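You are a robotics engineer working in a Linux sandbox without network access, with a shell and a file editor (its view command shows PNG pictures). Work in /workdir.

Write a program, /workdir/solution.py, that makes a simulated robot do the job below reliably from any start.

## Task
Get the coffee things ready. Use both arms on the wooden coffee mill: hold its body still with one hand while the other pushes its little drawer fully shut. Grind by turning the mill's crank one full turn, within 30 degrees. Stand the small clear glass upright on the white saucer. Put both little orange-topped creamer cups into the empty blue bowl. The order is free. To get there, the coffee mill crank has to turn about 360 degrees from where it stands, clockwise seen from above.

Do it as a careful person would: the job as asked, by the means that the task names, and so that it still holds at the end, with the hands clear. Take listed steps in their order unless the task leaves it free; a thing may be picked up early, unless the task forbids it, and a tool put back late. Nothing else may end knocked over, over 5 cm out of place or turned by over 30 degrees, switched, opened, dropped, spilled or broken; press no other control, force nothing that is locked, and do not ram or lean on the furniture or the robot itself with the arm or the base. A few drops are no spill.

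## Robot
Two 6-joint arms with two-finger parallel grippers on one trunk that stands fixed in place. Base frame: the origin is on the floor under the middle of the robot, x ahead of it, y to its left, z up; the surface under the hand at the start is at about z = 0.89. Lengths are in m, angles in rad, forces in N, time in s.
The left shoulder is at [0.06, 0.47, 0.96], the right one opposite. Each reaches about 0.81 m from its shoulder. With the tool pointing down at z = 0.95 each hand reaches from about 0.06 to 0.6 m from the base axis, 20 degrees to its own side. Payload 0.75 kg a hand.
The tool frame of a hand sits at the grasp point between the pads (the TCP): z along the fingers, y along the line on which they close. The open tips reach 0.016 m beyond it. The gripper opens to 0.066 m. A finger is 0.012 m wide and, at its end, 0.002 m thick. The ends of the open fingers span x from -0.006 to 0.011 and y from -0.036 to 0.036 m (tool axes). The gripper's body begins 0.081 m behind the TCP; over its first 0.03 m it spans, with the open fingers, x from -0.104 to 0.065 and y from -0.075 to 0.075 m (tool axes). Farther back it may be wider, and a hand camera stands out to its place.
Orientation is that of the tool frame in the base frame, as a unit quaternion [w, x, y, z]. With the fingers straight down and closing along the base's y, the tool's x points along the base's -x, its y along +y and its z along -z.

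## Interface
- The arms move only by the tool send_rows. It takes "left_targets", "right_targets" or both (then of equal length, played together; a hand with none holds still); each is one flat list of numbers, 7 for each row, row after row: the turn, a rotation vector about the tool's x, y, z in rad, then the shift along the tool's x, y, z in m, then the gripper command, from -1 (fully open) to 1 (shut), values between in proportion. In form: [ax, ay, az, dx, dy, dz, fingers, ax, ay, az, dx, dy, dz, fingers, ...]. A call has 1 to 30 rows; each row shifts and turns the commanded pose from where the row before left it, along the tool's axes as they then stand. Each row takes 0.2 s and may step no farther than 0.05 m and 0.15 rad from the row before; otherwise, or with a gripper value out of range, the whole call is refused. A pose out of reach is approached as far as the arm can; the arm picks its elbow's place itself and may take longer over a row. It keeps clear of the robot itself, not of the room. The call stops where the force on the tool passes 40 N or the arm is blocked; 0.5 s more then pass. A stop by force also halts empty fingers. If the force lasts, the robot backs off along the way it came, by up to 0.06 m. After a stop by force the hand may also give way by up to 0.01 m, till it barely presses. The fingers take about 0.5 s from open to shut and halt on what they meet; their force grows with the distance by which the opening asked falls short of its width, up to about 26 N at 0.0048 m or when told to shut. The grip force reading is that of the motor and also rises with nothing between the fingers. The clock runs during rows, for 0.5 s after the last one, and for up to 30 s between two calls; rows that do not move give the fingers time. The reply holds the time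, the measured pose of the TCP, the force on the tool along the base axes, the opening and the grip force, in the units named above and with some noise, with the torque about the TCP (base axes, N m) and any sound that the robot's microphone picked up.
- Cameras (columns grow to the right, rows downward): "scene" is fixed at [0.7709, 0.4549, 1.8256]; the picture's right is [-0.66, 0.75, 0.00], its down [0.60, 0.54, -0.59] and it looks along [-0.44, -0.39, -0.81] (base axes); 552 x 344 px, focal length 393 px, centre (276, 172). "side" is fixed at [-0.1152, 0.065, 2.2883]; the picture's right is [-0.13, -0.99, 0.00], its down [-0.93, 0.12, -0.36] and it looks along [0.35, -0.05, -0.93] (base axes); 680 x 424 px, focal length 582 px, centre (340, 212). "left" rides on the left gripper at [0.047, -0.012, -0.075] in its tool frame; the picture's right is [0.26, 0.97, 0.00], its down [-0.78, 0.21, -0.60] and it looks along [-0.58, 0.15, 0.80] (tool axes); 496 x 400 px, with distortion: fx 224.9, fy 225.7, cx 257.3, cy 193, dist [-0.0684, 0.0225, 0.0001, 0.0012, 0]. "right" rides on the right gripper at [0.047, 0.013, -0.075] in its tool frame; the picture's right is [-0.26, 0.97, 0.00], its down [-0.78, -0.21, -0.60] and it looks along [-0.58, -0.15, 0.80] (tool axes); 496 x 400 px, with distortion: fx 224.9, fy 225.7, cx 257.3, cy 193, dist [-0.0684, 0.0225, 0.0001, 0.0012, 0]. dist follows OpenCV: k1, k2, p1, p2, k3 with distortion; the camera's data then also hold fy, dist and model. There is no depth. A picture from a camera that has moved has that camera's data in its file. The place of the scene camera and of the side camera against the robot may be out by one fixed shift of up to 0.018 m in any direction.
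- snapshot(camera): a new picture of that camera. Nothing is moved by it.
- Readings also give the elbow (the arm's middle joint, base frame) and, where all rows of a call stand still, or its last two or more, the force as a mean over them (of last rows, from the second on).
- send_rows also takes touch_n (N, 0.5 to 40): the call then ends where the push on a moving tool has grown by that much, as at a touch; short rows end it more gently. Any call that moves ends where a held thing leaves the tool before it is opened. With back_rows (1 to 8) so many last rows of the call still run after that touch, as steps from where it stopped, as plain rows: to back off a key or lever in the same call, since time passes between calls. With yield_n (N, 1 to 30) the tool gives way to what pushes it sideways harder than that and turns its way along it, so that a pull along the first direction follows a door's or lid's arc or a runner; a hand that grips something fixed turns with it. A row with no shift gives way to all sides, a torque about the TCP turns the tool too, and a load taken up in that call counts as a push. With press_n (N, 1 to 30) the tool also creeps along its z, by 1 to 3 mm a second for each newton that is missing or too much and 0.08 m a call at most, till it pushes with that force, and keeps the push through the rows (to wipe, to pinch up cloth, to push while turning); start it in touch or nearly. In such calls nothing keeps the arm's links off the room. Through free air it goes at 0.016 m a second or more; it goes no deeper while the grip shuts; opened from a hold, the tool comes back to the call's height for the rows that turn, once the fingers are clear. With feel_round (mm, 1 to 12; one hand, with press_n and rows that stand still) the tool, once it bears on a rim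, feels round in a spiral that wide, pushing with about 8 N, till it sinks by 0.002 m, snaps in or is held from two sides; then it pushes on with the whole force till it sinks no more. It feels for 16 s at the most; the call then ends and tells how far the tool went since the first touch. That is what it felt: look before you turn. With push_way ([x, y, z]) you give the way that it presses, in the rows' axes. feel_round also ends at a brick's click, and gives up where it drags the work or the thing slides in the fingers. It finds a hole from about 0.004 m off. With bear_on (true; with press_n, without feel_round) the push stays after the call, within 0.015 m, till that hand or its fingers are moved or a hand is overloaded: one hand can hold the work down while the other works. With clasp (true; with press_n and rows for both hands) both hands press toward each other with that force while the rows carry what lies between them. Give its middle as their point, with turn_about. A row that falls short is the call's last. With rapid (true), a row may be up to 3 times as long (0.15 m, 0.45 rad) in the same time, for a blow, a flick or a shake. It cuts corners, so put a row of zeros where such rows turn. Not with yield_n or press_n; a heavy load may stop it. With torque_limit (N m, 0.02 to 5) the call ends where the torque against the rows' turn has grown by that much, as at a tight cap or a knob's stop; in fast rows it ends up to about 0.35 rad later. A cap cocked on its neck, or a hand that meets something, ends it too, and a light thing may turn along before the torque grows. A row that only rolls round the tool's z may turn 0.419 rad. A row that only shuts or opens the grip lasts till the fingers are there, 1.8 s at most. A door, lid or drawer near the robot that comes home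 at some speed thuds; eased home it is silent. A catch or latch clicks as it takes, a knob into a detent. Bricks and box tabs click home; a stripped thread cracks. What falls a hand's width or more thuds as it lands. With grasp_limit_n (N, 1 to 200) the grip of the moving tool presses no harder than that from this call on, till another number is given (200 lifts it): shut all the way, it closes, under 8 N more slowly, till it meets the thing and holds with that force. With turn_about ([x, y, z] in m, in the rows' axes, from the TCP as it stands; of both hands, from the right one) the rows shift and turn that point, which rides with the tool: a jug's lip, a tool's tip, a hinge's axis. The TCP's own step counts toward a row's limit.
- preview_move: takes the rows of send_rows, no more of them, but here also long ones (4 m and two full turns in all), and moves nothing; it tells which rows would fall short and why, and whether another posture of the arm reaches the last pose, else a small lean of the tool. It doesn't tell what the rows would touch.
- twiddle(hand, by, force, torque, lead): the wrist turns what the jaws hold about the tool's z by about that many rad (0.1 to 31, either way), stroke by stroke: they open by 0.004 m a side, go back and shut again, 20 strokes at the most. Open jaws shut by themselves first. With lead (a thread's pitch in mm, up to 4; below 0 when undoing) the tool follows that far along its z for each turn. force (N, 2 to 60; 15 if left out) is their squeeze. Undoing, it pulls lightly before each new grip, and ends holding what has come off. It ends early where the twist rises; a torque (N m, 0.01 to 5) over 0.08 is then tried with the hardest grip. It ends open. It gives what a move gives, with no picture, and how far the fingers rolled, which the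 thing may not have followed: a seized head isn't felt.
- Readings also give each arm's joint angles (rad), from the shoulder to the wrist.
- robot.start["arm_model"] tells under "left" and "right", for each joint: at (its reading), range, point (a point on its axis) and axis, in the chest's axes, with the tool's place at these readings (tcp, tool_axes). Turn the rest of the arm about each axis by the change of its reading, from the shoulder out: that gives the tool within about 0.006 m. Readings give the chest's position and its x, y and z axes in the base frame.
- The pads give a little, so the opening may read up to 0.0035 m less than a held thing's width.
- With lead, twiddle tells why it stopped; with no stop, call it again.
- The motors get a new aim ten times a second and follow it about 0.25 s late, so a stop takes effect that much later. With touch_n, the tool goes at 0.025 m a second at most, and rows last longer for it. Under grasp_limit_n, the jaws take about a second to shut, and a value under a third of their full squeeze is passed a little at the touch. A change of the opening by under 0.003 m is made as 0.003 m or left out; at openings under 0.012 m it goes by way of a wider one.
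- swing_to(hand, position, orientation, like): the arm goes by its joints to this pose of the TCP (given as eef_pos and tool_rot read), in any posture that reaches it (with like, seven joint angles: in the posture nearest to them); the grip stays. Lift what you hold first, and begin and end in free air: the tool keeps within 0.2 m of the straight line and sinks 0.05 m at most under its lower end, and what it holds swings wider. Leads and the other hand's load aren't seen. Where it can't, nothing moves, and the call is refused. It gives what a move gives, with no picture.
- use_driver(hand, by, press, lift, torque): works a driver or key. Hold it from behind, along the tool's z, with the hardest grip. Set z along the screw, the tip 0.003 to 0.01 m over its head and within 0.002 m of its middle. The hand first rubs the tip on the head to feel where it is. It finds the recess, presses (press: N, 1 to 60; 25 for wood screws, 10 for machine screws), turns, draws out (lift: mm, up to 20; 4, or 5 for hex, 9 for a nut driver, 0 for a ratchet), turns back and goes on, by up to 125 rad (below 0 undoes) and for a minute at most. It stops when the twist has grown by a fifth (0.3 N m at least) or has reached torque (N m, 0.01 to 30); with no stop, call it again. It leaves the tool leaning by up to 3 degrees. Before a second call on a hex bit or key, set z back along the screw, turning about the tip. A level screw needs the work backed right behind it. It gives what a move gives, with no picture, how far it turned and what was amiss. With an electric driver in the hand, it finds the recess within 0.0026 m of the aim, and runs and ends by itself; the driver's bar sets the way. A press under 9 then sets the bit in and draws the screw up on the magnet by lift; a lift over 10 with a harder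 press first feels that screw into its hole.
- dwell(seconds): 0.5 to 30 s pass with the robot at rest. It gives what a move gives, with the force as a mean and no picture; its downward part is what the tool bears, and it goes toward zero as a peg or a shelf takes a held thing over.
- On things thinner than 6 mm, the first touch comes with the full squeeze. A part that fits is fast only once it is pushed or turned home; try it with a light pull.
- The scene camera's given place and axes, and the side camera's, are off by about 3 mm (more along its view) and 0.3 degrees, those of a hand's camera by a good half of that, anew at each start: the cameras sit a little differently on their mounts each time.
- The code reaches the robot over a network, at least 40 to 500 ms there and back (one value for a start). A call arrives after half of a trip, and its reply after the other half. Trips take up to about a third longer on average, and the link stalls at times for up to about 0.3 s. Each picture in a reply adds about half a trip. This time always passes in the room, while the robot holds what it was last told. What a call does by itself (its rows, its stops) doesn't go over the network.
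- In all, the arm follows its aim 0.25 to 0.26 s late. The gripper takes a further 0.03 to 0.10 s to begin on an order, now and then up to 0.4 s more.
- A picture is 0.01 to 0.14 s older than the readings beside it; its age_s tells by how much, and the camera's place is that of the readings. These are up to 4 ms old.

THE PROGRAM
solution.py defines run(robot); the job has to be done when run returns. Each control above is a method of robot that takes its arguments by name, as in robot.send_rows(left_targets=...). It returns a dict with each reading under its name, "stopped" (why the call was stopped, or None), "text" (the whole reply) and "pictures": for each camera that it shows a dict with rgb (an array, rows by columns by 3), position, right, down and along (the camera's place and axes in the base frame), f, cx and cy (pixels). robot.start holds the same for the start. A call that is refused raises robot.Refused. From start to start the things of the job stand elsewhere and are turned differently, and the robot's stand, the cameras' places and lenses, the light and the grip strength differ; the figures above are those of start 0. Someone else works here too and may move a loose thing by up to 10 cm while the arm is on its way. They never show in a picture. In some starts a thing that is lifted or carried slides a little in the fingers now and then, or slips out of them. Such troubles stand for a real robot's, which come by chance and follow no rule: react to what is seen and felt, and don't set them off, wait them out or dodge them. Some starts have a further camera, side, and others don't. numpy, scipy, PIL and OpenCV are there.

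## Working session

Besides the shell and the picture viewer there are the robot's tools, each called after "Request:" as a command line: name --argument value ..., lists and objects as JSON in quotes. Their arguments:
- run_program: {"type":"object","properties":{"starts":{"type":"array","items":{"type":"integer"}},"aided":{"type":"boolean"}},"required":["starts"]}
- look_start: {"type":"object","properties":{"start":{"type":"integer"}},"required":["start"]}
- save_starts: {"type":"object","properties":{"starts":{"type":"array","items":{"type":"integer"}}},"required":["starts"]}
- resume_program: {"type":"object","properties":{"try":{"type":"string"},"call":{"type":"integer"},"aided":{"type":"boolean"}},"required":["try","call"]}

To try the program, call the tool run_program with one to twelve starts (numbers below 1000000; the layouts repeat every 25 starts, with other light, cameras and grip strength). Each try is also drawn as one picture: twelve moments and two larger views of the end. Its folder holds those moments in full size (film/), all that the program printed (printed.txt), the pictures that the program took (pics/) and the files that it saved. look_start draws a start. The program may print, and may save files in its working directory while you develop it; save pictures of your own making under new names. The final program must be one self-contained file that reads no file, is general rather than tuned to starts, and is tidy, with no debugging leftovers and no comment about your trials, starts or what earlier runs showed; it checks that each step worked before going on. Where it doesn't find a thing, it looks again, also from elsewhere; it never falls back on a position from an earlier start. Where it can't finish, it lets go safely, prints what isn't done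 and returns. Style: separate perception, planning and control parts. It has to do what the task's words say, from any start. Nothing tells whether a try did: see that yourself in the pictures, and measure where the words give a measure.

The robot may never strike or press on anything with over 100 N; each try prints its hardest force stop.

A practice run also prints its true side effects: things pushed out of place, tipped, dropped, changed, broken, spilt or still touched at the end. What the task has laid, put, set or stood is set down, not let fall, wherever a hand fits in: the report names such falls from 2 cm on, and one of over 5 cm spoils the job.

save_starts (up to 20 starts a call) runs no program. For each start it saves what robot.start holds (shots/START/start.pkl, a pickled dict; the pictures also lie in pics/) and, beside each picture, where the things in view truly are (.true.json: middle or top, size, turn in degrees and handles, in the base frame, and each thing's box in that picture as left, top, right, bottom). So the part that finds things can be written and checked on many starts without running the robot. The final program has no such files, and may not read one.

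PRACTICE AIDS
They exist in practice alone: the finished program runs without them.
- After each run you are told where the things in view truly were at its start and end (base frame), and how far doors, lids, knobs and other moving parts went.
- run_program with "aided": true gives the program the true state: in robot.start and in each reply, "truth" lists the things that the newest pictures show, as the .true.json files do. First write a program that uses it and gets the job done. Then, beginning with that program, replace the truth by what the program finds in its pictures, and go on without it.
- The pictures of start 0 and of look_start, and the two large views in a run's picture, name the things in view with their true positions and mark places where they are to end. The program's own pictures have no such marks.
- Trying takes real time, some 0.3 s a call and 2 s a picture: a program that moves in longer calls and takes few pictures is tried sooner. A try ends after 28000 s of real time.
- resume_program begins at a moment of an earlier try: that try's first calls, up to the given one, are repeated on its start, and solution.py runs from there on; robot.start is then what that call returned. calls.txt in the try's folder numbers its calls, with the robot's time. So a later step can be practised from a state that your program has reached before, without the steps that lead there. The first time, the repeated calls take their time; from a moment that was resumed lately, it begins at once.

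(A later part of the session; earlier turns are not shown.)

```bash
cd /workdir; cat src/d_match.py src/e_find.py
```

```text
# ======================================================================================
# Perception: matching shapes to pictures
# ======================================================================================

# Materials that show only by the step at their edge, with the step that counts in full.
FAINT = {"anything": 0.25, "shiny lid": 0.07, "glass": 0.07, "glass floor": 0.06, "glass on white": 0.05}


def drop_between(inner, outer):
    """How far a sharp map falls, or, if it has several channels, how far it changes in any way."""
    return inner - outer if inner.ndim == 2 else np.linalg.norm(inner - outer, axis=2)


def outline_corners(outline, place):
    rotation = turn(UP * place.yaw)
    return [part @ rotation.T + place.foot for part in outline.parts(place)]


def trace(view, parts, spacing):
    """Points round the common outline of convex parts, some pixels apart. Each is given as two
    corners (indices into the stacked parts) and the share of the way from the one to the other."""
    local = (np.vstack(parts) - view.position) @ view.axes
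    depth = np.maximum(local[:, 2], 0.01)
    flat = (local[:, :2] / depth[:, None] * view.focal).astype(np.float32)
    starts = np.cumsum([0] + [len(part) for part in parts])
    hulls = [cv2.convexHull(flat[a:b], returnPoints=False).ravel() + a for a, b in zip(starts, starts[1:])]
    first, second, shares = [], [], []
    for hull in hulls:
        after = np.roll(hull, -1)
        lengths = np.linalg.norm(flat[after] - flat[hull], axis=1)
        ends = np.concatenate([[0], np.cumsum(lengths)])
        steps = np.arange(spacing / 2, ends[-1], spacing)
        edge = np.searchsorted(ends, steps) - 1
        a, b, share = hull[edge], after[edge], (steps - ends[edge]) / lengths[edge]
        spots = flat[a] + (flat[b] - flat[a]) * share[:, None]
        free = np.ones(len(steps), bool)
        for other in hulls:
            if other is not hull:
                way = flat[np.roll(other, -1)] - flat[other]
                outward = way[:, ::-1] * [1, -1] / (np.linalg.norm(way, axis=1)[:, None] + 1e-9)
                free &= ((spots[:, None] - flat[other]) * outward).sum(-1).max(1) > 1.5
        share = share * depth[a] / (share * depth[a] + (1 - share) * depth[b])
        first.append(a[free]), second.append(b[free]), shares.append(share[free])
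    return np.concatenate(first), np.concatenate(second), np.concatenate(shares)[:, None]


def pixels_per_metre(view, point):
    return view.focal[0] / max((point - view.position) @ view.axes[:, 2], 0.03)


def outline_pixels(view, corners, traced, shifts=0.0):
    """Pixels and outward normals of traced points."""
    first, second, share = traced
    way = corners[second] - corners[first]
    points = corners[first] + way * share + shifts
    pixels = view.project(points)
    tangent = view.project(points + way * 0.01) - pixels
    return pixels, tangent[..., ::-1] * [1, -1] / (np.linalg.norm(tangent, axis=-1, keepdims=True) + 1e-9)


def outline_scores(view, outline, place, shifts):
    """For each shift of the place: how well the picture shows the outline (up to 1), and how
    much of it is in sight."""
    parts = outline_corners(outline, place)
    corners = np.vstack(parts)
    scale = pixels_per_metre(view, corners.mean(0))
    traced = trace(view, parts, max(1.5, np.ptp(corners, axis=0).max() * scale / 16))
    if not len(traced[0]):
        return np.zeros(len(shifts)), np.zeros(len(shifts))
    pixels, normals = outline_pixels(view, corners, traced, shifts[:, None])
    step = normals * max(1.5, outline.margin * scale)
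    inner, outer = pixels - step, pixels + step
    in_sight = view.sample(view.clear, inner) * view.sample(view.clear, outer)
    likeness, sharp = view.material(outline.material)
    if outline.material in FAINT:
        in_sight *= view.sample(likeness, inner) * view.sample(likeness, outer)
        drop = drop_between(view.sample(sharp, inner), view.sample(sharp, outer)) / FAINT[outline.material]
        evidence = np.clip(drop, -1, 1)
    else:
        evidence = view.sample(likeness, inner) * (1 - view.sample(likeness, outer))
    seen = in_sight.mean(1)
    return (evidence * in_sight).mean(1) / np.maximum(seen, 0.7), seen


def scan(view, model, place, feet):
    """How well the picture shows the model with its foot at each of these points."""
    scores = np.zeros(len(feet))
    tile = 0.08 if view.tcp is None else 0.025
    tiles = np.unique(np.floor(feet[:, :2] / tile), axis=0, return_inverse=True)[1].ravel()
    for group in np.split(np.argsort(tiles, kind="stable"), np.cumsum(np.bincount(tiles))[:-1]):
        middle = feet[group].mean(0)
        found = [outline_scores(view, outline, replace(place, foot=middle), feet[group] - middle)[0]
                 for outline in model]
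        scores[group] = np.average(found, axis=0, weights=[2] + [1] * (len(found) - 1))
    return scores


def peaks(feet, scores, apart, count):
    """The best points of a scan that lie apart from one another, as (foot, score)."""
    scores, best = scores.copy(), []
    while len(best) < count and scores.max() > 0:
        k = scores.argmax()
        best.append((feet[k], scores[k]))
        scores[np.linalg.norm(feet - feet[k], axis=1) < apart] = 0
    return best


@dataclass(frozen=True)
class Fit:
    """A model fitted to a picture. `skew` is the turn by which the hand really differs from its
    reading, `support` the share of the outline in sight that has an edge, `seen` the share in sight."""
    place: Place
    skew: np.ndarray
    support: float
    seen: float


def find_edges(view, material, pixels, normals, reach):
    """Along each normal: how far out the material's edge lies, and whether there is one."""
    offsets = np.arange(-reach - 0.75, reach + 0.8, 0.25)
    line = pixels[:, None] + offsets[:, None] * normals[:, None]
    likeness, sharp = view.material(material)
    values = view.sample(sharp, line)
    drop = drop_between(values[:, :-6], values[:, 6:])
    in_sight = view.sample(view.clear, line).min(1) > 0.99
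    if material in FAINT:
        ground = view.sample(likeness, line)
        drop *= ground[:, :-6] * ground[:, 6:]
        in_sight &= ground.mean(1) > 0.6
    offsets = offsets[3:-3]
    best = np.argmax(drop * np.exp(-0.5 * (offsets / reach) ** 2), axis=1)
    strong = drop[np.arange(len(best)), best] > 0.2 * FAINT.get(material, 0.25)
    return offsets[best], strong, in_sight


def fit(view, model, place, spread, skew=np.zeros(3), skew_spread=0.0, reach=0.008):
    """Draws the model's outlines onto the edges of the picture. `spread` tells how far x, y, z,
    yaw, drawer and crank may be from the given place (0: fixed), `reach` how far edges are sought."""
    prior = np.concatenate([place.foot, [place.yaw, place.drawer, place.crank], skew])
    spreads = np.concatenate([spread, np.full(3, skew_spread)])
    free = np.flatnonzero(spreads)
    pivot = view.position if view.tcp is None else view.tcp

    def parts_at(state, outline):
        rotation = turn(state[6:])
        return [(part - pivot) @ rotation + pivot
                for part in outline_corners(outline, Place(state[:3], *state[3:6]))]

    state = prior.copy()
    scale = pixels_per_metre(view, np.vstack(parts_at(state, model[0])).mean(0))
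    widest = float(np.clip(reach * scale, 2, 20))
    blur = max(0.5, 0.0005 * scale)
    support = seen = 0.0
    for search in np.maximum(widest * np.array([1, 1, 0.6, 0.4, 0.25, 0.15, 0.15]), 3 * blur):
        rows, gaps, counts = [], [], np.zeros(2)
        for outline in model:
            parts = parts_at(state, outline)
            traced = trace(view, parts, 2.0 if view.tcp is None else 3.0)
            if not len(traced[0]):
                continue
            pixels, normals = outline_pixels(view, np.vstack(parts), traced)
            gap, strong, in_sight = find_edges(view, outline.material, pixels, normals, search)
            moves = [outline_pixels(view, np.vstack(parts_at(state + 1e-5 * np.eye(9)[k], outline)), traced)[0]
                     - pixels for k in free]
            use = strong & in_sight
            rows.append((np.array(moves) * normals).sum(-1).T[use] / 1e-5)
            gaps.append(gap[use])
            counts += len(use), in_sight.sum()
        if sum(map(len, gaps)) < 8:
            return Fit(place, skew, 0.0, 0.0)
        rows, gaps = np.vstack(rows), np.concatenate(gaps)
        step = np.zeros(len(free))
        for _ in range(4):
            # Neighbouring points err alike, so all of them count as some two dozen good ones.
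            weights = 25 / len(gaps) / blur ** 2 / (1 + ((gaps - rows @ step) / max(0.3 * search, blur)) ** 2)
            step = np.linalg.solve(rows.T @ (rows * weights[:, None]) + np.diag(spreads[free] ** -2.0),
                                   rows.T @ (weights * gaps) + (prior - state)[free] / spreads[free] ** 2)
        state[free] += step
        close = np.abs(gaps - rows @ step) < 1.8 * blur
        support, seen = close.sum() / counts[1], counts[1] / counts[0]
    return Fit(Place(state[:3], *state[3:6]), state[6:], float(support), float(seen))


# ======================================================================================
# Perception: finding the things
# ======================================================================================

WORK_XS, WORK_YS = (0.2, 0.86), (-0.6, 0.55)


def square_about(point, half_width, step, rises=(0,)):
    span = (-half_width, half_width + step / 2)
    return np.vstack([table_grid(span, span, step) + (rise - TABLE_Z) * UP + point for rise in rises])


def wood_blobs(view, count):
    """Feet over which the picture shows dark wood, with none round about."""
    feet = table_grid(WORK_XS, WORK_YS, 0.01)
    inside = lathe(((0.045, 0.01), (0.045, 0.07), (0.02, 0.04)), 8)
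    around = lathe(((0.15, 0.04),), 16)
    wood = view.material("wood")[0] * view.clear
    shares = [view.sample(wood, view.project(feet[:, None] + points)).mean(1) for points in (inside, around)]
    return [foot for foot, score in peaks(feet, shares[0] - shares[1], 0.1, count) if score > 0.3]


def match(view, model, place, half_width, step, rises=(0,)):
    """The best shift of a place within a square about it, as (score, place)."""
    feet = square_about(place.foot, half_width, step, rises)
    scores = scan(view, model, place, feet)
    return scores.max(), replace(place, foot=feet[scores.argmax()])


def best(scored):
    return max(scored, key=lambda entry: entry[0])


def mill_matches(view):
    """The mill fitted to the picture with its drawer out of each side in turn, as (score, place)."""
    def attempt(blob, yaw):
        return match(view, MILL, Place(blob - 0.025 * heading(yaw), wrap(yaw), 0.055), 0.05, 0.005)

    trials = [attempt(blob, yaw) + (blob,)
              for blob in wood_blobs(view, 2) for yaw in np.arange(0, 2 * np.pi, np.pi / 12)]
    if not trials:
        return []
    _, rough, blob = best(trials)
    yaw = fit(view, MILL, rough, [0.02, 0.02, 0.01, 0.2, 0.02, 0], reach=0.012).place.yaw
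    fits = [fit(view, MILL, attempt(blob, yaw + k * np.pi / 2)[1], [0.01, 0.01, 0.005, 0.05, 0.005, 0], reach=0.01)
            for k in range(4)]
    return [(found.support * found.seen, found.place) for found in fits]


def find_mill(views):
    """The place of the mill on which the pictures agree best, its crank unknown, or None."""
    matches = [entry for view in views for entry in mill_matches(view)]
    groups = [[(score, other) for score, other in matches
               if level_distance(place.foot, other.foot) < 0.05 and abs(wrap(place.yaw - other.yaw)) < 0.3]
              for _, place in matches]
    group = max(groups, key=lambda entries: sum(score ** 4 for score, _ in entries), default=[(0, None)])
    score, place = best(group)
    if score < 0.6:
        return None
    foot = np.average([other.foot for _, other in group], axis=0, weights=[s ** 4 for s, _ in group])
    return replace(place, foot=np.append(foot[:2], TABLE_Z), crank=np.nan)


def find_round(views, kind, count, taken):
    """The likeliest feet of a round thing as (foot, score), best first. `taken` holds
    (point, radius) for the spots where it cannot be."""
    step = 0.005
    feet = table_grid(WORK_XS, WORK_YS, step)
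    maps = np.array([scan(view, kind.model, Place(feet[0]), feet) for view in views], np.float32)
    for point, radius in taken:
        maps[:, np.linalg.norm(feet[:, :2] - point[:2], axis=1) < radius] = 0
    # The cameras disagree by a centimetre or two, so each one's scores are spread that far.
    disc = cv2.getStructuringElement(cv2.MORPH_ELLIPSE, (9, 9))
    columns = len(np.arange(*WORK_YS, step))
    spread = np.array([cv2.dilate(scores.reshape(-1, columns), disc).ravel() for scores in maps])
    found = []
    for foot, score in peaks(feet, (spread.max(0) + spread.mean(0)) / 2, 0.06, count):
        near = np.flatnonzero(np.linalg.norm(feet - foot, axis=1) < 0.03)
        tops = maps[:, near].argmax(1)
        found.append((np.average(feet[near[tops]], axis=0, weights=maps[:, near].max(1) ** 4 + 1e-9), score))
    return found


# ======================================================================================
# Perception: close looks with a hand's camera
# ======================================================================================

SKEW_SPREAD = 0.04


def locate(view, kind, near, half_width, least_seen=0.5, rises=(0,)):
    """The feet of the things of this kind within a square about a point, the clearest first."""
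    feet = square_about(near, half_width, min(0.004, half_width / 10), rises)
    found = []
    for foot, score in peaks(feet, scan(view, kind.model, Place(near), feet), 1.4 * kind.radius, kind.count + 1):
        if score > 0.6 * least_seen:
            fitted = fit(view, kind.model, Place(foot), [0.03, 0.03, 0.006, 0, 0, 0], skew_spread=SKEW_SPREAD)
            likely = np.linalg.norm(fitted.skew) < 3.1 * SKEW_SPREAD
            if likely and fitted.support > kind.support and fitted.seen > least_seen:
                found.append(fitted.place.foot)
    return found[:kind.count]


def locate_in_bowl(view, near):
    """Where the cups are from the middle of the bowl, as (how well the picture shows into the bowl,
    offsets). Whatever in it is of a cup's size and isn't blue is a cup."""
    rim = fit(view, BOWL.model, match(view, BOWL.model, Place(near), 0.04, 0.004)[1], [0.02, 0.02, 0.01, 0, 0, 0])
    bowl = rim.place.foot
    feet = square_about(bowl + 0.01 * UP, 0.045, 0.002)
    feet = feet[np.linalg.norm(feet[:, :2] - bowl[:2], axis=1) < 0.045]
    lids = view.project(feet[:, None] + lathe([(radius, CUP_HEIGHT) for radius in (0.008, 0.017, 0.024)], 12))
    opening = view.covered(bowl + lathe(((BOWL_RADIUS - 0.006, BOWL_HEIGHT),)), 0)
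    likeness = view.material("cup on blue")[0] * opening * view.clear
    offsets = []
    for _ in range(CUP.count):
        shares = view.sample(likeness, lids).mean(1)
        if shares.max() > 0.4:
            offsets.append(feet[shares.argmax()] - bowl)
            likeness *= 1 - view.covered(CUP.hull(bowl + offsets[-1]), 1)
    sight = view.position - bowl
    return (rim.support > 0.6) * rim.seen ** 4 * sight[2] / np.linalg.norm(sight), offsets


def locate_mill(view, near, half_width, drawers):
    """The mill within a square about a place, with its drawer out by about one of the given
    lengths, or None."""
    _, rough = best(match(view, MILL, Place(near.foot, near.yaw, drawer), half_width, 0.007) for drawer in drawers[::3])
    rises = (0,) if len(drawers) > 1 else np.linspace(-0.015, 0.015, 7)
    _, rough = best(match(view, MILL, replace(rough, yaw=rough.yaw + swing, drawer=drawer), 0.012, 0.004, rises)
                    for swing, drawer in product(np.radians([-16, -8, 0, 8, 16]), drawers))
    found = fit(view, MILL, rough, [0.03, 0.03, 0.008, 0.1, 0.01 if len(drawers) > 1 else 0, 0], skew_spread=SKEW_SPREAD)
    if found.support < 0.5 or found.seen < 0.25:
        return None
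    return replace(found.place, crank=near.crank + found.place.yaw - near.yaw)


def locate_crank(view, mill):
    """The mill with its crank where the picture shows it, or None."""
    score, rough = best(match(view, KNOB, replace(mill, crank=crank), 0.012, 0.003)
                        for crank in np.radians(np.arange(0, 360, 8)))
    found = fit(view, KNOB, rough, [0.015, 0.015, 0.005, 0, 0, 0])
    return with_knob(mill, found.place.knob()) if score > 0.55 and found.support > 0.6 and found.seen > 0.7 else None


def locate_knob(view, mill):
    """The middle of the crank's knob, from close by, or None."""
    score, rough = match(view, KNOB, mill, 0.03, 0.002)
    found = fit(view, KNOB, rough, [0.015, 0.015, 0.008, 0, 0, 0])
    return found.place.knob() if score > 0.25 and found.support > 0.55 else None


def with_knob(mill, knob):
    """The mill with its crank pointing at the knob."""
    return replace(mill, crank=np.arctan2(knob[1] - mill.foot[1], knob[0] - mill.foot[0]))
```

```bash
cd /workdir; cat src/f_plan.py src/g_moves.py
```

```text
# ======================================================================================
# Planning: poses, reach and room
# ======================================================================================

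FULL_OPENING = 0.066
FINGERTIPS = 0.016
ROOM = 0.025  # the gap that plans try to keep between the arm and the things


@dataclass(frozen=True)
class Pose:
    """A pose of the TCP. The fingers close along a level line and point `tilt` away from
    straight down, toward the heading `yaw`."""
    position: np.ndarray
    yaw: float
    tilt: float

    @cached_property
    def axes(self):
        level, down = np.sin(self.tilt), np.cos(self.tilt)
        ahead = heading(self.yaw)
        return np.column_stack([-down * ahead - level * UP, heading(self.yaw + np.pi / 2), level * ahead - down * UP])

    def points(self, local):
        return local @ self.axes.T + self.position

    def shifted(self, shift):
        return replace(self, position=self.position + shift)

    def backed(self, distance):
        return self.shifted(-distance * self.axes[:, 2])

    def steps_to(self, goal, step, angle):
        """Evenly spaced poses from just after this one up to the goal."""
        way, swing, tip = goal.position - self.position, wrap(goal.yaw - self.yaw), goal.tilt - self.tilt
        count = int(max(np.linalg.norm(way) / step, np.hypot(swing, tip) / angle)) + 1
        return [Pose(self.position + way * share, self.yaw + swing * share, self.tilt + tip * share)
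                for share in np.arange(1, count + 1) / count]


def spaced(low, high, spacing):
    return np.linspace(low, high, int((high - low) / spacing) + 2)


def filled(*spans):
    return block(*(spaced(low, high, 0.014) for low, high in spans))


@lru_cache(maxsize=None)
def hand_points(opening, spacing=0.012):
    """Points all over the hand, in the tool's frame: rail, mount, camera and, this far apart, the fingers."""
    parts = [filled((-0.022, 0.022), (-0.075, 0.075), (-0.111, -0.08)),
             filled((-0.104, -0.03), (-0.028, 0.028), (-0.12, -0.078)),
             filled((0.03, 0.065), (-0.024, 0.024), (-0.1, -0.083)),
             filled((0.04, 0.057), (-0.024, 0.024), (-0.075, -0.068))]
    for z in spaced(-0.075, FINGERTIPS, spacing):
        width = np.interp(z, (-0.066, -0.036, FINGERTIPS), (0.019, 0.016, 0.0065))
        across = opening / 2 + spaced(0, np.interp(z, (-0.036, FINGERTIPS), (0.034, 0.002)), spacing)
        parts.append(block((-width, width), (*across, *-across), (z,)))
    return np.vstack(parts)


@dataclass(frozen=True)
class Solid:
    """An upright obstacle: a rectangle (`half`, turned by `yaw`) grown by a radius that may
    change from its bottom to its top. With no rectangle it is a cylinder or a cone."""
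    foot: np.ndarray
    heights: tuple
    radii: tuple = (0.0, 0.0)
    half: tuple = (0.0, 0.0)
    yaw: float = 0.0

    def distances(self, points):
        local = points - self.foot
        cos, sin = np.cos(self.yaw), np.sin(self.yaw)
        x = np.abs(local[:, 0] * cos + local[:, 1] * sin) - self.half[0]
        y = np.abs(local[:, 1] * cos - local[:, 0] * sin) - self.half[1]
        aside = outside_by(x, y) - np.interp(local[:, 2], self.heights, self.radii)
        return outside_by(aside, np.maximum(self.heights[0] - local[:, 2], local[:, 2] - self.heights[1]))


def outside_by(a, b):
    """The signed distance from a corner, given those from its two faces."""
    return np.hypot(np.maximum(a, 0), np.maximum(b, 0)) + np.minimum(np.maximum(a, b), 0)


@dataclass(frozen=True)
class Basin:
    """The bowl as a hollow obstacle. A hand that reaches into it has to make do with a few
    millimetres of room, so its distances count for more."""
    foot: np.ndarray

    def distances(self, points):
        local = points - self.foot
        radius, height = np.hypot(local[:, 0], local[:, 1]), local[:, 2]
        aside = np.maximum(0.85 * (bowl_width(height) - radius), radius - BOWL_RADIUS)
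        return 8 * outside_by(aside, height - BOWL_HEIGHT)


def bowl_width(height):
    """The radius of the bowl's inside at this height."""
    return np.interp(height, *BOWL_INSIDE.T[::-1])


TABLE = Solid(TABLE_Z * UP, (-0.5, -0.01), half=(3, 3))
CLUTTER = replace(TABLE, heights=(-0.5, 0.135))  # where other things of the kitchen may stand


def pillar(kind, foot):
    return Solid(foot, (-0.1, kind.height), (kind.radius, kind.radius))


def mill_solids(mill):
    """The mill without its crank."""
    front = DRAWER_FRONT + mill.drawer
    return [Solid(mill.foot, (-0.1, MILL_TOP), half=(0.066, 0.066), yaw=mill.yaw),
            Solid(mill.point(front / 2, 0, 0), (-0.1, 0.066), half=(front / 2, 0.048), yaw=mill.yaw),
            Solid(mill.point(front + 0.01, 0, 0), (0.03, 0.052), (0.011, 0.011), (0.005, 0), mill.yaw),
            Solid(mill.foot, (MILL_TOP, 0.146), (0.028, 0.05)),
            Solid(mill.point(POST_X / 2, 0, 0), (0.168, 0.179), (0.005, 0.005), (-POST_X / 2, 0), mill.yaw)]


def crank_solids(mill):
    """The crank's arm and its knob, or all that they sweep while their heading is unknown."""
    if np.isnan(mill.crank):
        return [Solid(mill.foot, (0.18, 0.242), (CRANK_RADIUS + 0.013,) * 2)]
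    middle = (mill.foot + mill.knob()) / 2
    return [Solid(np.append(middle[:2], mill.foot[2]), (0.18, 0.2), (0.007, 0.007), (CRANK_RADIUS / 2, 0), mill.crank),
            Solid(mill.knob(), (-0.03, 0.014), (0.013, 0.013))]


class Arm:
    """The build of one arm: what it reaches, and what it comes near."""

    def __init__(self, start, side):
        model = start["arm_model"][side]
        shoulder, elbow, wrist = np.array(model["point"])[[1, 3, 5]]
        self.shoulder = shoulder + start["chest position"]
        self.upper, self.fore = np.linalg.norm(elbow - shoulder), np.linalg.norm(wrist - elbow)
        self.hand = np.linalg.norm(model["tcp"] - wrist)
        self.longest = self.upper + self.fore - 0.01

    def bearing(self, point):
        return np.arctan2(point[1] - self.shoulder[1], point[0] - self.shoulder[0])

    def to_wrist(self, pose):
        return pose.position - self.hand * pose.axes[:, 2] - self.shoulder

    def wrist_slack(self, pose):
        """By how much the hand may point higher. It has to point lower than the forearm or well to
        its side, for else the wrist passes through straight and winds up against its ends."""
        fore = self.forearm(pose)
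        aside = heading(np.arctan2(fore[1], fore[0]) + np.pi / 2)
        return pose.axes[:, 2] @ np.cross(aside, fore) + 0.6 * abs(pose.axes[:, 2] @ aside) - 0.18

    def within_reach(self, pose):
        """The pose, steeper if the wrist needs that, and drawn toward the shoulder if it lies too far out."""
        for _ in range(4):
            wrist = self.to_wrist(pose)
            level = np.hypot(wrist[0], wrist[1])
            excess = level - np.sqrt(max(self.longest ** 2 - wrist[2] ** 2, 0.01))
            if excess > 0:
                pose = pose.shifted(-excess / level * wrist * [1, 1, 0])
            slack = self.wrist_slack(pose)
            if slack > -0.01:
                break
            pose = replace(pose, tilt=pose.tilt + 0.6 * slack)
        return pose

    def forearm(self, pose):
        """The way from the elbow, which stands up, to the wrist."""
        wrist = self.to_wrist(pose)
        stretch = np.linalg.norm(wrist)
        droop = np.arccos(np.clip((stretch ** 2 + self.fore ** 2 - self.upper ** 2) / (2 * stretch * self.fore), -1, 1))
        slope = np.arcsin(wrist[2] / stretch) - droop
        return np.cos(slope) * heading(np.arctan2(wrist[1], wrist[0])) + np.sin(slope) * UP

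    def elbow(self, pose):
        """The elbow's place, from the shoulder."""
        return self.to_wrist(pose) - self.fore * self.forearm(pose)

    def stretch(self, pose):
        return np.linalg.norm(self.to_wrist(pose))

    def strain(self, pose):
        """How awkward a pose is: near full stretch, cramped, or with a straight wrist."""
        wrist = self.to_wrist(pose)
        stretch, level = np.linalg.norm(wrist), np.hypot(wrist[0], wrist[1])
        bend = np.arccos(np.clip(self.forearm(pose) @ pose.axes[:, 2], -1, 1))
        slack = self.wrist_slack(pose)
        if stretch > self.longest or stretch < 0.17 or level < 0.07 or bend > 1.9 or slack < 0:
            return np.inf
        return (0.8 * ramp(stretch, self.longest - 0.035, self.longest) ** 2 + 0.5 * ramp(level, 0.16, 0.07) ** 2
                + 0.5 * ramp(stretch, 0.23, 0.17) ** 2 + 0.4 * ramp(slack, 0.15, 0.0) ** 2)

    def gaps(self, pose, local_points, solids):
        """For each solid, how near the hand (with its load) and the forearm come to it."""
        wrist = self.shoulder + self.to_wrist(pose)
        links = np.vstack([wrist + np.outer(np.linspace(0, 0.08, 4), pose.axes[:, 2]),
                           wrist - np.outer(np.linspace(0.03, self.fore, 8), self.forearm(pose))])
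        points = np.vstack([links, pose.points(local_points)])
        girth = np.where(np.arange(len(points)) < len(links), 0.035, 0)
        return np.array([(solid.distances(points) - girth).min() for solid in solids])

    def cost(self, poses, opening, solids, spacing=0.012):
        """The cost of passing through these poses; infinite if one is out of reach or collides."""
        strain = max(self.strain(pose) for pose in poses)
        if np.isinf(strain):
            return strain
        points = hand_points(opening, spacing)
        return strain + crowding(np.min([self.gaps(pose, points, solids) for pose in poses], axis=0))


def crowding(gaps):
    return np.inf if gaps.min() < -0.004 else float((np.maximum(1 - gaps / ROOM, 0) ** 2).sum())


def cheapest(options):
    """The best of some (cost, plan) pairs, or (infinity, None)."""
    cost, plan = min(options, key=lambda option: option[0], default=(np.inf, None))
    return cost, plan if np.isfinite(cost) else None


def cheapest_lazily(options, further_cost):
    """Like `cheapest`, with a further cost that is reckoned only for the plans that can still win."""
    least = np.inf, None
    for cost, plan in sorted(options, key=lambda option: option[0]):
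        if cost < least[0]:
            least = cheapest([least, (cost + further_cost(plan), plan)])
    return least


def plan_route(arm, start, goal, local_points, solids):
    """Poses that lead from the start to the goal clear of the solids: straight if there is room,
    else higher up or round by the side."""
    way = goal.position - start.position
    aside = heading(np.arctan2(way[1], way[0]) + np.pi / 2)
    ends = [arm.gaps(pose, local_points, solids) for pose in (start, goal)]
    wanted = np.minimum(ROOM, np.minimum(*ends) - 0.002)

    def rated(corners):
        corners = [start] + [arm.within_reach(pose) for pose in corners] + [goal]
        legs = list(zip(corners, corners[1:]))
        passed = [arm.within_reach(pose) for a, b in legs for pose in a.steps_to(b, 0.025, 0.2)]
        gaps = np.min([arm.gaps(pose, local_points, solids) for pose in passed], axis=0)
        length = sum(np.linalg.norm(b.position - a.position) for a, b in legs)
        return length + 30 * np.maximum(wanted - gaps, 0).sum(), corners[1:]

    straight = rated([])
    if straight[0] <= np.linalg.norm(way) + 1e-6:
        return straight[1]
    options = [straight]
    for rise in (0.0, 0.04, 0.09, 0.16, 0.25):
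        height = max(start.position[2], goal.position[2]) + rise
        if rise and height > TABLE_Z + 0.42:
            break
        first, last = (pose.shifted((height - pose.position[2]) * UP) for pose in (start, goal))
        middle = Pose((first.position + last.position) / 2, start.yaw + wrap(goal.yaw - start.yaw) / 2,
                      (start.tilt + goal.tilt) / 2)
        options += [rated([first, middle.shifted(detour * aside), last]) for detour in (0, -0.06, 0.06, -0.13, 0.13)]
    return cheapest(options)[1]


def degrees(first, last, step):
    return np.radians(np.arange(first, last + 1, step))


def plan_look(arm, point, distance, solids, sight, slant):
    """A pose whose camera has the point this far off in the clear part of its picture, as
    (cost, pose). It looks toward the heading `sight` and by `slant` away from straight down,
    as far as reach and room allow, and stays over whatever else may stand on the table."""
    solids = solids + [CLUTTER]
    inward = np.sign(arm.shoulder[1])
    camera, clear = np.array([0.047, -0.012 * inward, -0.075]), np.array([-0.19, 0.2 * inward, 0.96])

    def rated(yaw, tilt, back):
        axes = Pose(point, yaw, tilt).axes
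        ray = axes @ clear
        pose = Pose(point - axes @ camera - (distance + back) * ray, yaw, tilt)
        swing, lean = wrap(np.arctan2(ray[1], ray[0]) - sight), np.arccos(-ray[2]) - slant
        return swing ** 2 + lean ** 2 + 4 * back, pose

    options = product(arm.bearing(point) + degrees(-90, 90, 10), degrees(-10, 70, 10), (0, 0.03, 0.06, 0.1, 0.15))
    return cheapest_lazily([rated(*option) for option in options],
                           lambda pose: arm.cost([pose, pose.shifted(-0.015 * UP)], FULL_OPENING, solids))
# ======================================================================================
# Planning: carrying the cups and the glass
# ======================================================================================

@dataclass(frozen=True)
class Grip:
    """How a thing is taken: the height of the TCP over its foot, the best tilt, how steeply
    the hand comes in, the force, and the openings that show that the thing is held."""
    height: float
    tilt: float
    descent: float
    force: float
    openings: tuple

    @staticmethod
    def above(pose):
        """Where the hand waits, higher than the thing, before it comes in."""
        return pose.shifted(0.07 * UP - 0.05 * heading(pose.yaw))

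    def short_of(self, pose, distance):
        way = np.cos(self.descent) * heading(pose.yaw) - np.sin(self.descent) * UP
        return pose.shifted(-distance * way)


GRIPS = {CUP: Grip(0.034, np.radians(25), np.radians(55), 8, (0.036, 0.054)),
         GLASS: Grip(0.06, np.radians(45), np.radians(20), 15, (0.044, 0.062))}
CUP_RELEASE_OPENING = 0.056


def plan_grip(arm, grip, foot, tilt, solids, bias=0.0):
    """The best pose with this tilt at which to take a thing or set it down, as (cost, pose)."""
    def rated(swing):
        pose = Pose(foot + grip.height * UP, arm.bearing(foot) + swing, tilt)
        passed = [pose, grip.short_of(pose, 0.055), grip.above(pose), pose.shifted(0.04 * UP)]
        return 0.2 * (swing - 2 * bias) ** 2 + arm.cost(passed, FULL_OPENING, solids), pose

    return cheapest(map(rated, degrees(-90, 90, 15)))


def plan_cup_release(arm, bowl, others, tilt, solids):
    """How to put down a cup that was taken with this tilt, as (cost, (entry, release)). The first
    cup goes to the far side of the bowl's floor. The second comes down the wall beside it, as low
    as the fingers can go, and so pushes it aside."""
    solids = [Basin(bowl)] + solids

    def rated(swing, lean, height, bend):
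        yaw = arm.bearing(bowl) + swing

        def foot_at(z):
            by_wall = bowl_width(z - CUP_FOOT_RADIUS * np.sin(lean)) - CUP_FOOT_RADIUS - 0.0035
            return bowl + (-by_wall if others else 0.012) * heading(yaw + bend) + z * UP

        to_tcp = GRIPS[CUP].height * (np.cos(lean) * UP - np.sin(lean) * heading(yaw))
        entry, release = (Pose(foot_at(z) + to_tcp, yaw, tilt + lean) for z in (BOWL_HEIGHT + 0.004, height))
        squeezes = [max(0.052 - level_distance(foot_at(0.006 + CUP_HEIGHT), other), 0) for other in others]
        wish = 0.3 * swing ** 2 + 3 * lean ** 2 + 45 * height + 0.3 * min(bend ** 2, 1) + 60 * sum(squeezes)
        return wish + arm.strain(release), (entry, release)

    heights, bends = (np.arange(0.022, 0.04, 0.003), degrees(-180, 160, 20)) if others else (np.arange(0.01, 0.03, 0.003), [0])
    options = product(degrees(-30, 30, 15), degrees(0, 20, 5), heights, bends)
    return cheapest_lazily([rated(*option) for option in options],
                           lambda poses: arm.cost([*poses, poses[1].shifted(0.02 * UP)], CUP_RELEASE_OPENING, solids, 0.004))


def plan_carry(arm, kind, foot, plan_release, solids, bias=0.0):
    """The pose at which to take a thing so that it can be put where it belongs, as (cost, pose).
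    `plan_release` gives (cost, pose) for a tilt."""
    grip = GRIPS[kind]
    options = []
    for tilt in degrees(15, 60, 7.5):
        cost, pose = plan_grip(arm, grip, foot, tilt, solids, bias)
        if pose:
            options.append((cost + (tilt - grip.tilt) ** 2, pose))
    return cheapest_lazily(options, lambda pose: plan_release(pose.tilt)[0])


# ======================================================================================
# Planning: the mill
# ======================================================================================

HOLD_HEIGHT, HOLD_OPENING = 0.118, 0.036
PUSH_OPENING = 0.054
KNOB_OPENING, KNOB_SHORT = 0.052, 0.055


def plan_hold(arm, mill, solids, bias=0.0):
    """The pose that holds the mill's body by the post of its frame, as (cost, pose)."""
    def rated(swing, tilt):
        pose = Pose(mill.point(POST_X, 0, HOLD_HEIGHT), mill.yaw + swing, tilt)
        passed = [pose, pose.backed(0.03), pose.backed(0.07)]
        return 0.5 * (swing - bias) ** 2 + (tilt - np.radians(50)) ** 2 + arm.cost(passed, HOLD_OPENING, solids), pose

    return cheapest(rated(*option) for option in product(degrees(-60, 60, 7.5), degrees(35, 75, 5)))


def push_pose(mill, drawer, swing, tilt):
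    """Fingertips on the front of the drawer, on both sides of its knob."""
    return Pose(mill.point(DRAWER_FRONT + drawer + 0.004, 0, 0.04), mill.yaw + np.pi + swing, tilt).backed(FINGERTIPS)


def plan_push(arm, mill, solids):
    """The swing and tilt with which to push the drawer, as (cost, (swing, tilt))."""
    def rated(swing, tilt):
        passed = [push_pose(mill, drawer, swing, tilt) for drawer in (-0.01, mill.drawer / 2, mill.drawer + 0.035)]
        return 2 * swing ** 2 + (tilt - np.radians(45)) ** 2 + arm.cost(passed, PUSH_OPENING, solids), (swing, tilt)

    return cheapest(rated(*option) for option in product(degrees(-15, 15, 7.5), degrees(30, 65, 5)))


@dataclass(frozen=True)
class Stroke:
    """A part of the crank's turn: the hand takes the knob with this yaw and tilt, this far over
    its waist, and turns by `swing` while the crank turns clockwise by `sweep`."""
    yaw: float
    tilt: float
    rise: float
    sweep: float
    swing: float

    def at(self, mill, share):
        """The pose and the mill after this share of the stroke."""
        turned = replace(mill, crank=mill.crank - share * self.sweep)
        return Pose(turned.knob() + self.rise * UP, self.yaw - share * self.swing, self.tilt).backed(0.003), turned


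def plan_stroke(arm, mill, remaining, solids):
    """The next stroke of the crank, as (cost, stroke). The knob rolls between the pads by as much
    as the hand doesn't turn with it, so the hand turns along where its reach allows."""
    solids = solids + mill_solids(mill)

    def rated(middle, tilt, rise, sweep, share):
        swing = share * sweep
        yaw = arm.bearing(replace(mill, crank=mill.crank - sweep / 2).knob()) + middle + swing / 2
        wish = 0.3 * middle ** 2 + 0.3 * tilt ** 2 + 30 * rise + 2 * (sweep - swing) ** 2 + 0.5 * remaining / sweep / 3
        return wish, Stroke(yaw, tilt, rise, sweep, swing)

    def cost(stroke):
        moments = [stroke.at(mill, share) for share in (0, 0.5, 1)]
        stretch = max(arm.stretch(pose) for pose, _ in moments)
        return 1.5 * ramp(stretch, arm.longest - 0.035, arm.longest - 0.01) ** 2 + max(
            arm.cost([pose, pose.backed(KNOB_SHORT)], KNOB_OPENING, solids + crank_solids(turned)[:1])
            for pose, turned in moments)

    sweeps = {remaining / np.ceil(remaining / most) for most in np.radians([62, 46, 31])}
    options = product(degrees(-30, 30, 15), degrees(30, 80, 5), (0.002, 0.007), sweeps, (1, 0.6, 0.2))
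    return cheapest_lazily([rated(*option) for option in options], cost)
```

```bash
cd /workdir; cat src/h_control.py src/i_bench.py
```

```text
# ======================================================================================
# Control: one hand
# ======================================================================================

class Setback(Exception):
    """A step went wrong in a way that calls for another look and another try."""


def required(rated_plan, purpose):
    if rated_plan[1] is None:
        raise Setback(f"there is no reach or no room to {purpose}")
    return rated_plan[1]


class Slack:
    """The soft shoulder and elbow stay behind their commands: by their load, and by their
    friction against the way they last turned. This adds as much to each command."""

    def __init__(self, arm, pose):
        self.arm = arm
        self.angles = self._angles(pose)
        self.ways = np.zeros(2)

    def _angles(self, pose):
        """How far the upper arm is raised, and the forearm against it."""
        wrist = self.arm.to_wrist(pose)
        out = heading(np.arctan2(wrist[1], wrist[0]))
        upper, fore = (np.arctan2(link[2], link @ out) for link in (self.arm.elbow(pose), self.arm.forearm(pose)))
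        return np.array([upper, fore - upper])

    def command(self, pose):
        """The position and axes to ask for, so that the hand comes to this pose next."""
        angles = self._angles(pose)
        self.ways = np.clip(self.ways + (angles - self.angles) / 0.002, -1, 1)
        self.angles = angles
        wrist = self.arm.to_wrist(pose)
        out = np.hypot(wrist[0], wrist[1])
        leads = np.radians([3.5 * out - 0.6, 0] + self.ways * [1.5 * out + 0.3, 0.5])
        axis = heading(np.arctan2(wrist[1], wrist[0]) - np.pi / 2)
        lever = pose.position - self.arm.shoulder
        shift = np.cross(axis, leads[0] * lever + leads[1] * (lever - self.arm.elbow(pose)))
        return pose.position + shift, turn(axis * leads.sum()) @ pose.axes


class Hand:
    """Moves one hand and takes its pictures. `aim` is where it is meant to be, `pose` where it is,
    `load` the kind of thing that it carries."""

    def __init__(self, robot, side):
        self.robot, self.side = robot, side
        self.arm = Arm(robot.start, side)
        self.fingers = -1.0
        self.load = None
        self.table = None
        self._read(robot.start)
        self._start_afresh()
        self.slack = Slack(self.arm, self.pose)
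        self.usual_joints = self.joints

    def _read(self, reply):
        w, *vector = reply[f"{self.side}_tool_rot"]
        self.axes = Rotation.from_quat([*vector, w]).as_matrix()
        yaw = np.arctan2(-self.axes[0, 1], self.axes[1, 1])
        tilt = np.arctan2(self.axes[:, 2] @ heading(yaw), -self.axes[2, 2])
        self.pose = Pose(np.array(reply[f"{self.side}_eef_pos"]), yaw, tilt)
        self.opening = reply[f"{self.side}_gripper_width"]
        self.joints = [float(angle) for angle in reply[f"{self.side}_joint angles"]]

    def _start_afresh(self):
        self.aim, self._commanded = self.pose, (self.pose.position, self.axes)

    def _call(self, control, **arguments):
        try:
            reply = control(**arguments)
        except self.robot.Refused as refusal:
            self._start_afresh()
            raise Setback(f"a move of the {self.side} hand was refused: {refusal}") from None
        self._read(reply)
        fell_short = "out of reach" in reply["text"] and "short by 0.0 m" not in reply["text"]
        if reply["stopped"] or fell_short:
            self._start_afresh()
        if reply["stopped"]:
            raise Setback(f"the {self.side} hand was stopped: {reply['stopped']}")

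    def _send(self, rows, **options):
        targets = [float(number) for row in rows for number in row]
        self._call(self.robot.send_rows, **{f"{self.side}_targets": targets}, **options)

    def _rows_to(self, position, axes):
        start, start_axes = self._commanded
        self._commanded = position, axes
        rotation = Rotation.from_matrix(start_axes.T @ axes).as_rotvec()
        count = int(max(np.linalg.norm(rotation) / 0.145, np.linalg.norm(position - start) / 0.049)) + 1
        return [[*rotation / count, *(position - start) @ start_axes @ turn(rotation * row / count) / count, self.fingers]
                for row in range(count)]

    def follow(self, corners, step=0.035):
        """Goes through these poses, by this step in each row of 0.2 s. Near full stretch the
        joints' friction alone can read as a force stop; there the hand sets out again."""
        for repeats_left in range(5, -1, -1):
            path = [self.aim]
            for corner in corners:
                path += path[-1].steps_to(corner, step, min(4 * step, 0.12))
            path = [self.arm.within_reach(pose) for pose in path[1:]]
            try:
                return self._play(path)
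            except Setback:
                if self.dropped() or not repeats_left or self.arm.stretch(self.pose) < self.arm.longest - 0.05:
                    raise
            corners = path[np.argmin([np.linalg.norm(pose.position - self.pose.position) for pose in path]):]

    def _play(self, path):
        rows = []
        for pose in path:
            self.aim = pose
            rows += self._rows_to(*self.slack.command(pose))
            if len(rows) > 26 or pose is path[-1]:
                self._send(rows)
                rows = []

    def wound_up(self):
        """Whether the wrist has passed through straight, which leaves its joints near their ends."""
        return self.joints[5] < 0

    def unwind(self, goal):
        """Swings to a pose in free air, and into the arm's usual posture."""
        *vector, w = Rotation.from_matrix(goal.axes).as_quat().tolist()
        self._call(self.robot.swing_to, hand=self.side, position=goal.position.tolist(), orientation=[w, *vector],
                   like=self.usual_joints)
        self._start_afresh()

    def make_up_drift(self, goal):
        """In free air a hand rests far from its aim only if the robot has changed its command."""
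        drift, twist = self.pose.position - self.aim.position, self.axes @ self.aim.axes.T
        if np.linalg.norm(drift) > 0.013 or Rotation.from_matrix(twist).magnitude() > 0.05:
            self._commanded = self._commanded[0] + drift, twist @ self._commanded[1]
            self.follow([goal])

    def glide(self, goal, step=0.008):
        """Goes on to the goal, making up for the lag that the hand has now."""
        lag = np.clip(self.aim.position - self.pose.position, -0.012, 0.012)
        self.follow([goal.shifted(lag)], step)

    def settle(self, goal, tolerance=0.002):
        for _ in range(3):
            if np.linalg.norm(goal.position - self.pose.position) < tolerance:
                return
            self.glide(goal)

    def approach(self, line, last, first):
        """Moves along a line, which gives the pose for each distance short of its end: lines up
        at the first distance and goes on to the last."""
        self.settle(line(first))
        for distance in np.linspace(first, last, int((first - last) / 0.02) + 2)[1:]:
            self.glide(line(distance))

    def press(self, way, farthest, step=0.003):
        """Steps along a way until the hand falls behind its aim. False if it met nothing."""
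        lags = [(self.aim.position - self.pose.position) @ way]
        for _ in range(round(farthest / step)):
            self.follow([self.aim.shifted(step * way)])
            lags.append((self.aim.position - self.pose.position) @ way)
            if lags[-1] - min(lags) > 0.0037:
                return True
        return False

    def shift(self, *shifts):
        """Moves by each shift in turn from where the hand is, so that it stops pressing first."""
        here = replace(self.aim, position=self.pose.position)
        self.follow([here.shifted(total) for total in np.cumsum(shifts, axis=0)], 0.012)

    def open(self, opening=FULL_OPENING):
        fingers = float(np.clip(1 - 2 * opening / FULL_OPENING, -1, 1))
        self.load = None
        if fingers == self.fingers:
            return
        self.fingers = fingers
        try:
            self._send([[0] * 6 + [fingers]])
        except Setback:
            self._send([[0] * 6 + [fingers]])

    def let_go(self, opening):
        """Opens, and draws back along the fingers."""
        self.open(opening)
        self.shift(0.005 * UP, -0.06 * self.aim.axes[:, 2])

    def shut(self, force):
        self.fingers = 1.0
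        self._send([[0] * 6 + [self.fingers]], grasp_limit_n=force)

    def dropped(self):
        """Whether the fingers have closed further than the thing they carried allows."""
        return self.load is not None and self.opening < GRIPS[self.load].openings[0]

    def load_points(self):
        """The corners of the carried thing in the tool's frame."""
        if self.load is None:
            return np.empty((0, 3))
        return self.load.hull(-GRIPS[self.load].height * UP) @ self.aim.axes

    def points(self):
        return np.vstack([hand_points(round(self.opening, 2)), self.load_points()])

    def view(self):
        """A new picture, without the fingers and what can't be seen through between them."""
        picture = self.robot.snapshot(camera=self.side)["pictures"][self.side]
        hidden = finger_parts(self.opening) + [self.load_points()] * (self.load is CUP)
        view = View(picture, self.pose.position, [part @ self.axes.T + self.pose.position for part in hidden], self.table)
        self.table = view.table
        return view
# ======================================================================================
# The job: what is known of the table, and looking for more
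# ======================================================================================

HOLDERS = {CUP: BOWL, GLASS: SAUCER}


class Scene:
    """Where the things were last seen."""

    def __init__(self):
        self.mill = None
        self.feet = {kind: [] for kind in (BOWL, SAUCER, CUP, GLASS)}

    def note(self, kind, foot):
        """Notes a thing, in place of the nearest of its kind if all of them are known."""
        self.forget(kind, foot, 0.03)
        others = sorted(self.feet[kind], key=lambda known: -level_distance(known, foot))
        self.feet[kind] = [foot] + others[:kind.count - 1]

    def complete(self):
        return self.mill is not None and all(len(feet) == kind.count for kind, feet in self.feet.items())

    def loose(self, kind):
        return [foot for foot in self.feet[kind] if not self.in_holder(kind, foot)]

    def forget(self, kind, point, radius):
        self.feet[kind] = [foot for foot in self.feet[kind] if level_distance(foot, point) > radius]

    def in_holder(self, kind, foot):
        """Whether a cup at this place is in the bowl, or a glass on the saucer."""
        holder = HOLDERS.get(kind)
        return any(level_distance(foot, middle) < holder.radius for middle in self.feet.get(holder, ()))

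    def taken(self, kind):
        """The spots of the table where no further thing of this kind can stand, as (point, radius)."""
        return [(self.mill.foot, 0.06 + kind.radius)] + [
            (foot, 0.8 * (other.radius + kind.radius)) for other, feet in self.feet.items() for foot in feet]

    def solids(self, mill=True, without=()):
        """The obstacles, but for the things that stand at these points."""
        solids = [TABLE] + [pillar(kind, foot) for kind, feet in self.feet.items() for foot in feet
                            if all(level_distance(foot, point) > 0.8 * kind.radius for point in without)]
        if mill and self.mill:
            solids += mill_solids(self.mill) + crank_solids(self.mill)
        return solids


class Bench:
    """The two hands and the scene that they work in. `bias` turns looks and grips a little to one
    side, so that a further try doesn't meet the same glare or the same hindrance."""

    def __init__(self, robot):
        self.robot = robot
        self.hands = [Hand(robot, side) for side in ("left", "right")]
        self.scene = Scene()
        self.last_view = None
        self.bias = 0.0

    def other(self, hand):
        return self.hands[hand is self.hands[0]]

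    def nearer(self, point):
        return min(self.hands, key=lambda hand: level_distance(point, hand.arm.shoulder))

    def choose(self, plan):
        """The hand for which `plan(hand)` gives the cheapest (cost, plan), with that plan."""
        cost, choice = cheapest((cost, (hand, made)) for hand in self.hands for cost, made in [plan(hand)])
        if choice is None:
            raise Setback("neither hand has the reach and the room")
        return choice

    def travel(self, hand, goal, step=0.035):
        hand.follow(plan_route(hand.arm, hand.aim, goal, hand.points(), self.scene.solids()), step)
        hand.make_up_drift(goal)

    def park(self, hand):
        home = Pose(hand.arm.shoulder + [0.24, 0, 0.2], 0.0, 0.1)
        if np.linalg.norm(hand.pose.position - home.position) > 0.05:
            self.travel(hand, home)
        if hand.wound_up():
            hand.unwind(home)

    def park_both(self):
        for hand in self.hands:
            self.park(hand)

    def look_at(self, point, distance, hand=None, sight=None, slant=0.6):
        """A picture of the point from the given hand, or from the one that has the best view."""
        def plan(one):
            toward = one.arm.bearing(point) + self.bias if sight is None else sight
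            cost, pose = plan_look(one.arm, point, distance, self.scene.solids(), toward, slant)
            return cost + level_distance(point, one.arm.shoulder), pose

        hand, pose = (hand, required(plan(hand), "look")) if hand else self.choose(plan)
        self.park(self.other(hand))
        if hand.wound_up():
            self.park(hand)
        self.travel(hand, pose)
        hand.open()
        self.last_view = hand.view()
        return self.last_view

    def fixed_views(self):
        """Pictures from the fixed cameras, with the hands out of the way."""
        self.park_both()
        return [View(self.robot.snapshot(camera=name)["pictures"][name])
                for name in ("scene", "side") if name in self.robot.start["pictures"]]

    def surveys(self):
        """Ever more pictures of the whole table: first from the fixed cameras, then also from the
        hands, high up."""
        views = self.fixed_views()
        yield views
        for ahead, inward, tilt in ((0.24, 0.17, -0.1), (0.33, 0.3, 0.1)):
            for hand in self.hands:
                across = -np.sign(hand.arm.shoulder[1])
                self.travel(hand, Pose(hand.arm.shoulder + [ahead, across * inward, 0.25], 0.2 * across, tilt))
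                views = views + [hand.view()]
                self.park(hand)
            yield views

    def guesses(self, views, kind, count):
        """The likeliest places of further things of a kind."""
        for view, part in product(views, outline_corners(MILL[0], self.scene.mill)):
            view.hide(part, 1)
        found = find_round(views, kind, count + 3, self.scene.taken(kind))
        return [foot for foot, score in found if score > 0.2 and self.in_reach(foot)][:count]

    def survey(self):
        """Finds the mill and the rough places of the other things, as far as they aren't known."""
        for views in self.surveys():
            self.scene.mill = self.scene.mill or find_mill(views)
            if self.scene.mill:
                for kind, feet in self.scene.feet.items():
                    if len(feet) < kind.count:
                        feet += self.guesses(views, kind, kind.count - len(feet))
                return
        raise Setback("the coffee mill is not to be seen")

    def check(self, kind, point):
        """Looks closely about a point of the table, and notes the things of a kind that stand
        there. Gives the foot of the nearest, or None."""
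        point = np.append(point[:2], TABLE_Z)
        view = self.look_at(point + kind.height / 2 * UP, 0.23)
        self.scene.forget(kind, point, 0.03)
        found = [foot for foot in locate(view, kind, point, 0.12) if not self.scene.in_holder(kind, foot)]
        found.sort(key=lambda foot: -level_distance(foot, point))
        for foot in found:
            self.scene.note(kind, foot)
        return found[-1] if found else None

    def places_to_try(self, kind):
        yield from self.scene.loose(kind)
        tried = []
        for views in self.surveys():
            for point in self.guesses(views, kind, 3):
                if all(level_distance(point, other) > 0.05 for other in tried):
                    tried.append(point)
                    yield point

    def find(self, kind):
        """The foot of a thing that stands on the table. Looks where it was last seen, then
        wherever the pictures of the whole table suggest."""
        for point in self.places_to_try(kind):
            foot = self.check(kind, point)
            if foot is not None and level_distance(foot, point) > 0.04:
                foot = self.check(kind, foot)
            if foot is not None:
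                return foot
        raise Setback(f"the {kind.name} is not to be seen")

    def in_reach(self, point):
        arm = self.nearer(point).arm
        return level_distance(point, arm.shoulder) < arm.longest + arm.hand

    def check_mill(self, hand=None):
        """Notes how the mill's body stands. With no hand given, looks across the drawer's way,
        and notes how far that is out as well."""
        mill = self.scene.mill
        middle = mill.point(mill.drawer / 2, 0, 0.06)
        across = min((mill.yaw + 1.75, mill.yaw - 1.75), key=lambda sight: abs(wrap(sight)))
        drawers = [mill.drawer] if hand else np.arange(0, 0.081, 0.01)
        for distance, swing in ((0.3, 0), (0.36, 0.25), (0.36, -0.25)):
            sight = swing + (hand.arm.bearing(middle) if hand else across)
            found = locate_mill(self.look_at(middle, distance, hand, sight=sight, slant=0.75), mill, 0.12, drawers)
            if found:
                self.scene.mill = found
                return found
        raise Setback("the coffee mill is not where it was")

    def check_crank(self, hand):
        mill = self.scene.mill
        hub = mill.foot + KNOB_WAIST * UP
        for swing, slant in ((0, 1.1), (0.5, 1.2), (-0.5, 0.9)):
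            found = locate_crank(self.look_at(hub, 0.27, hand, sight=hand.arm.bearing(hub) + swing, slant=slant), mill)
            if found:
                self.scene.mill = found
                return found
        raise Setback("the crank's knob is not to be seen")
```

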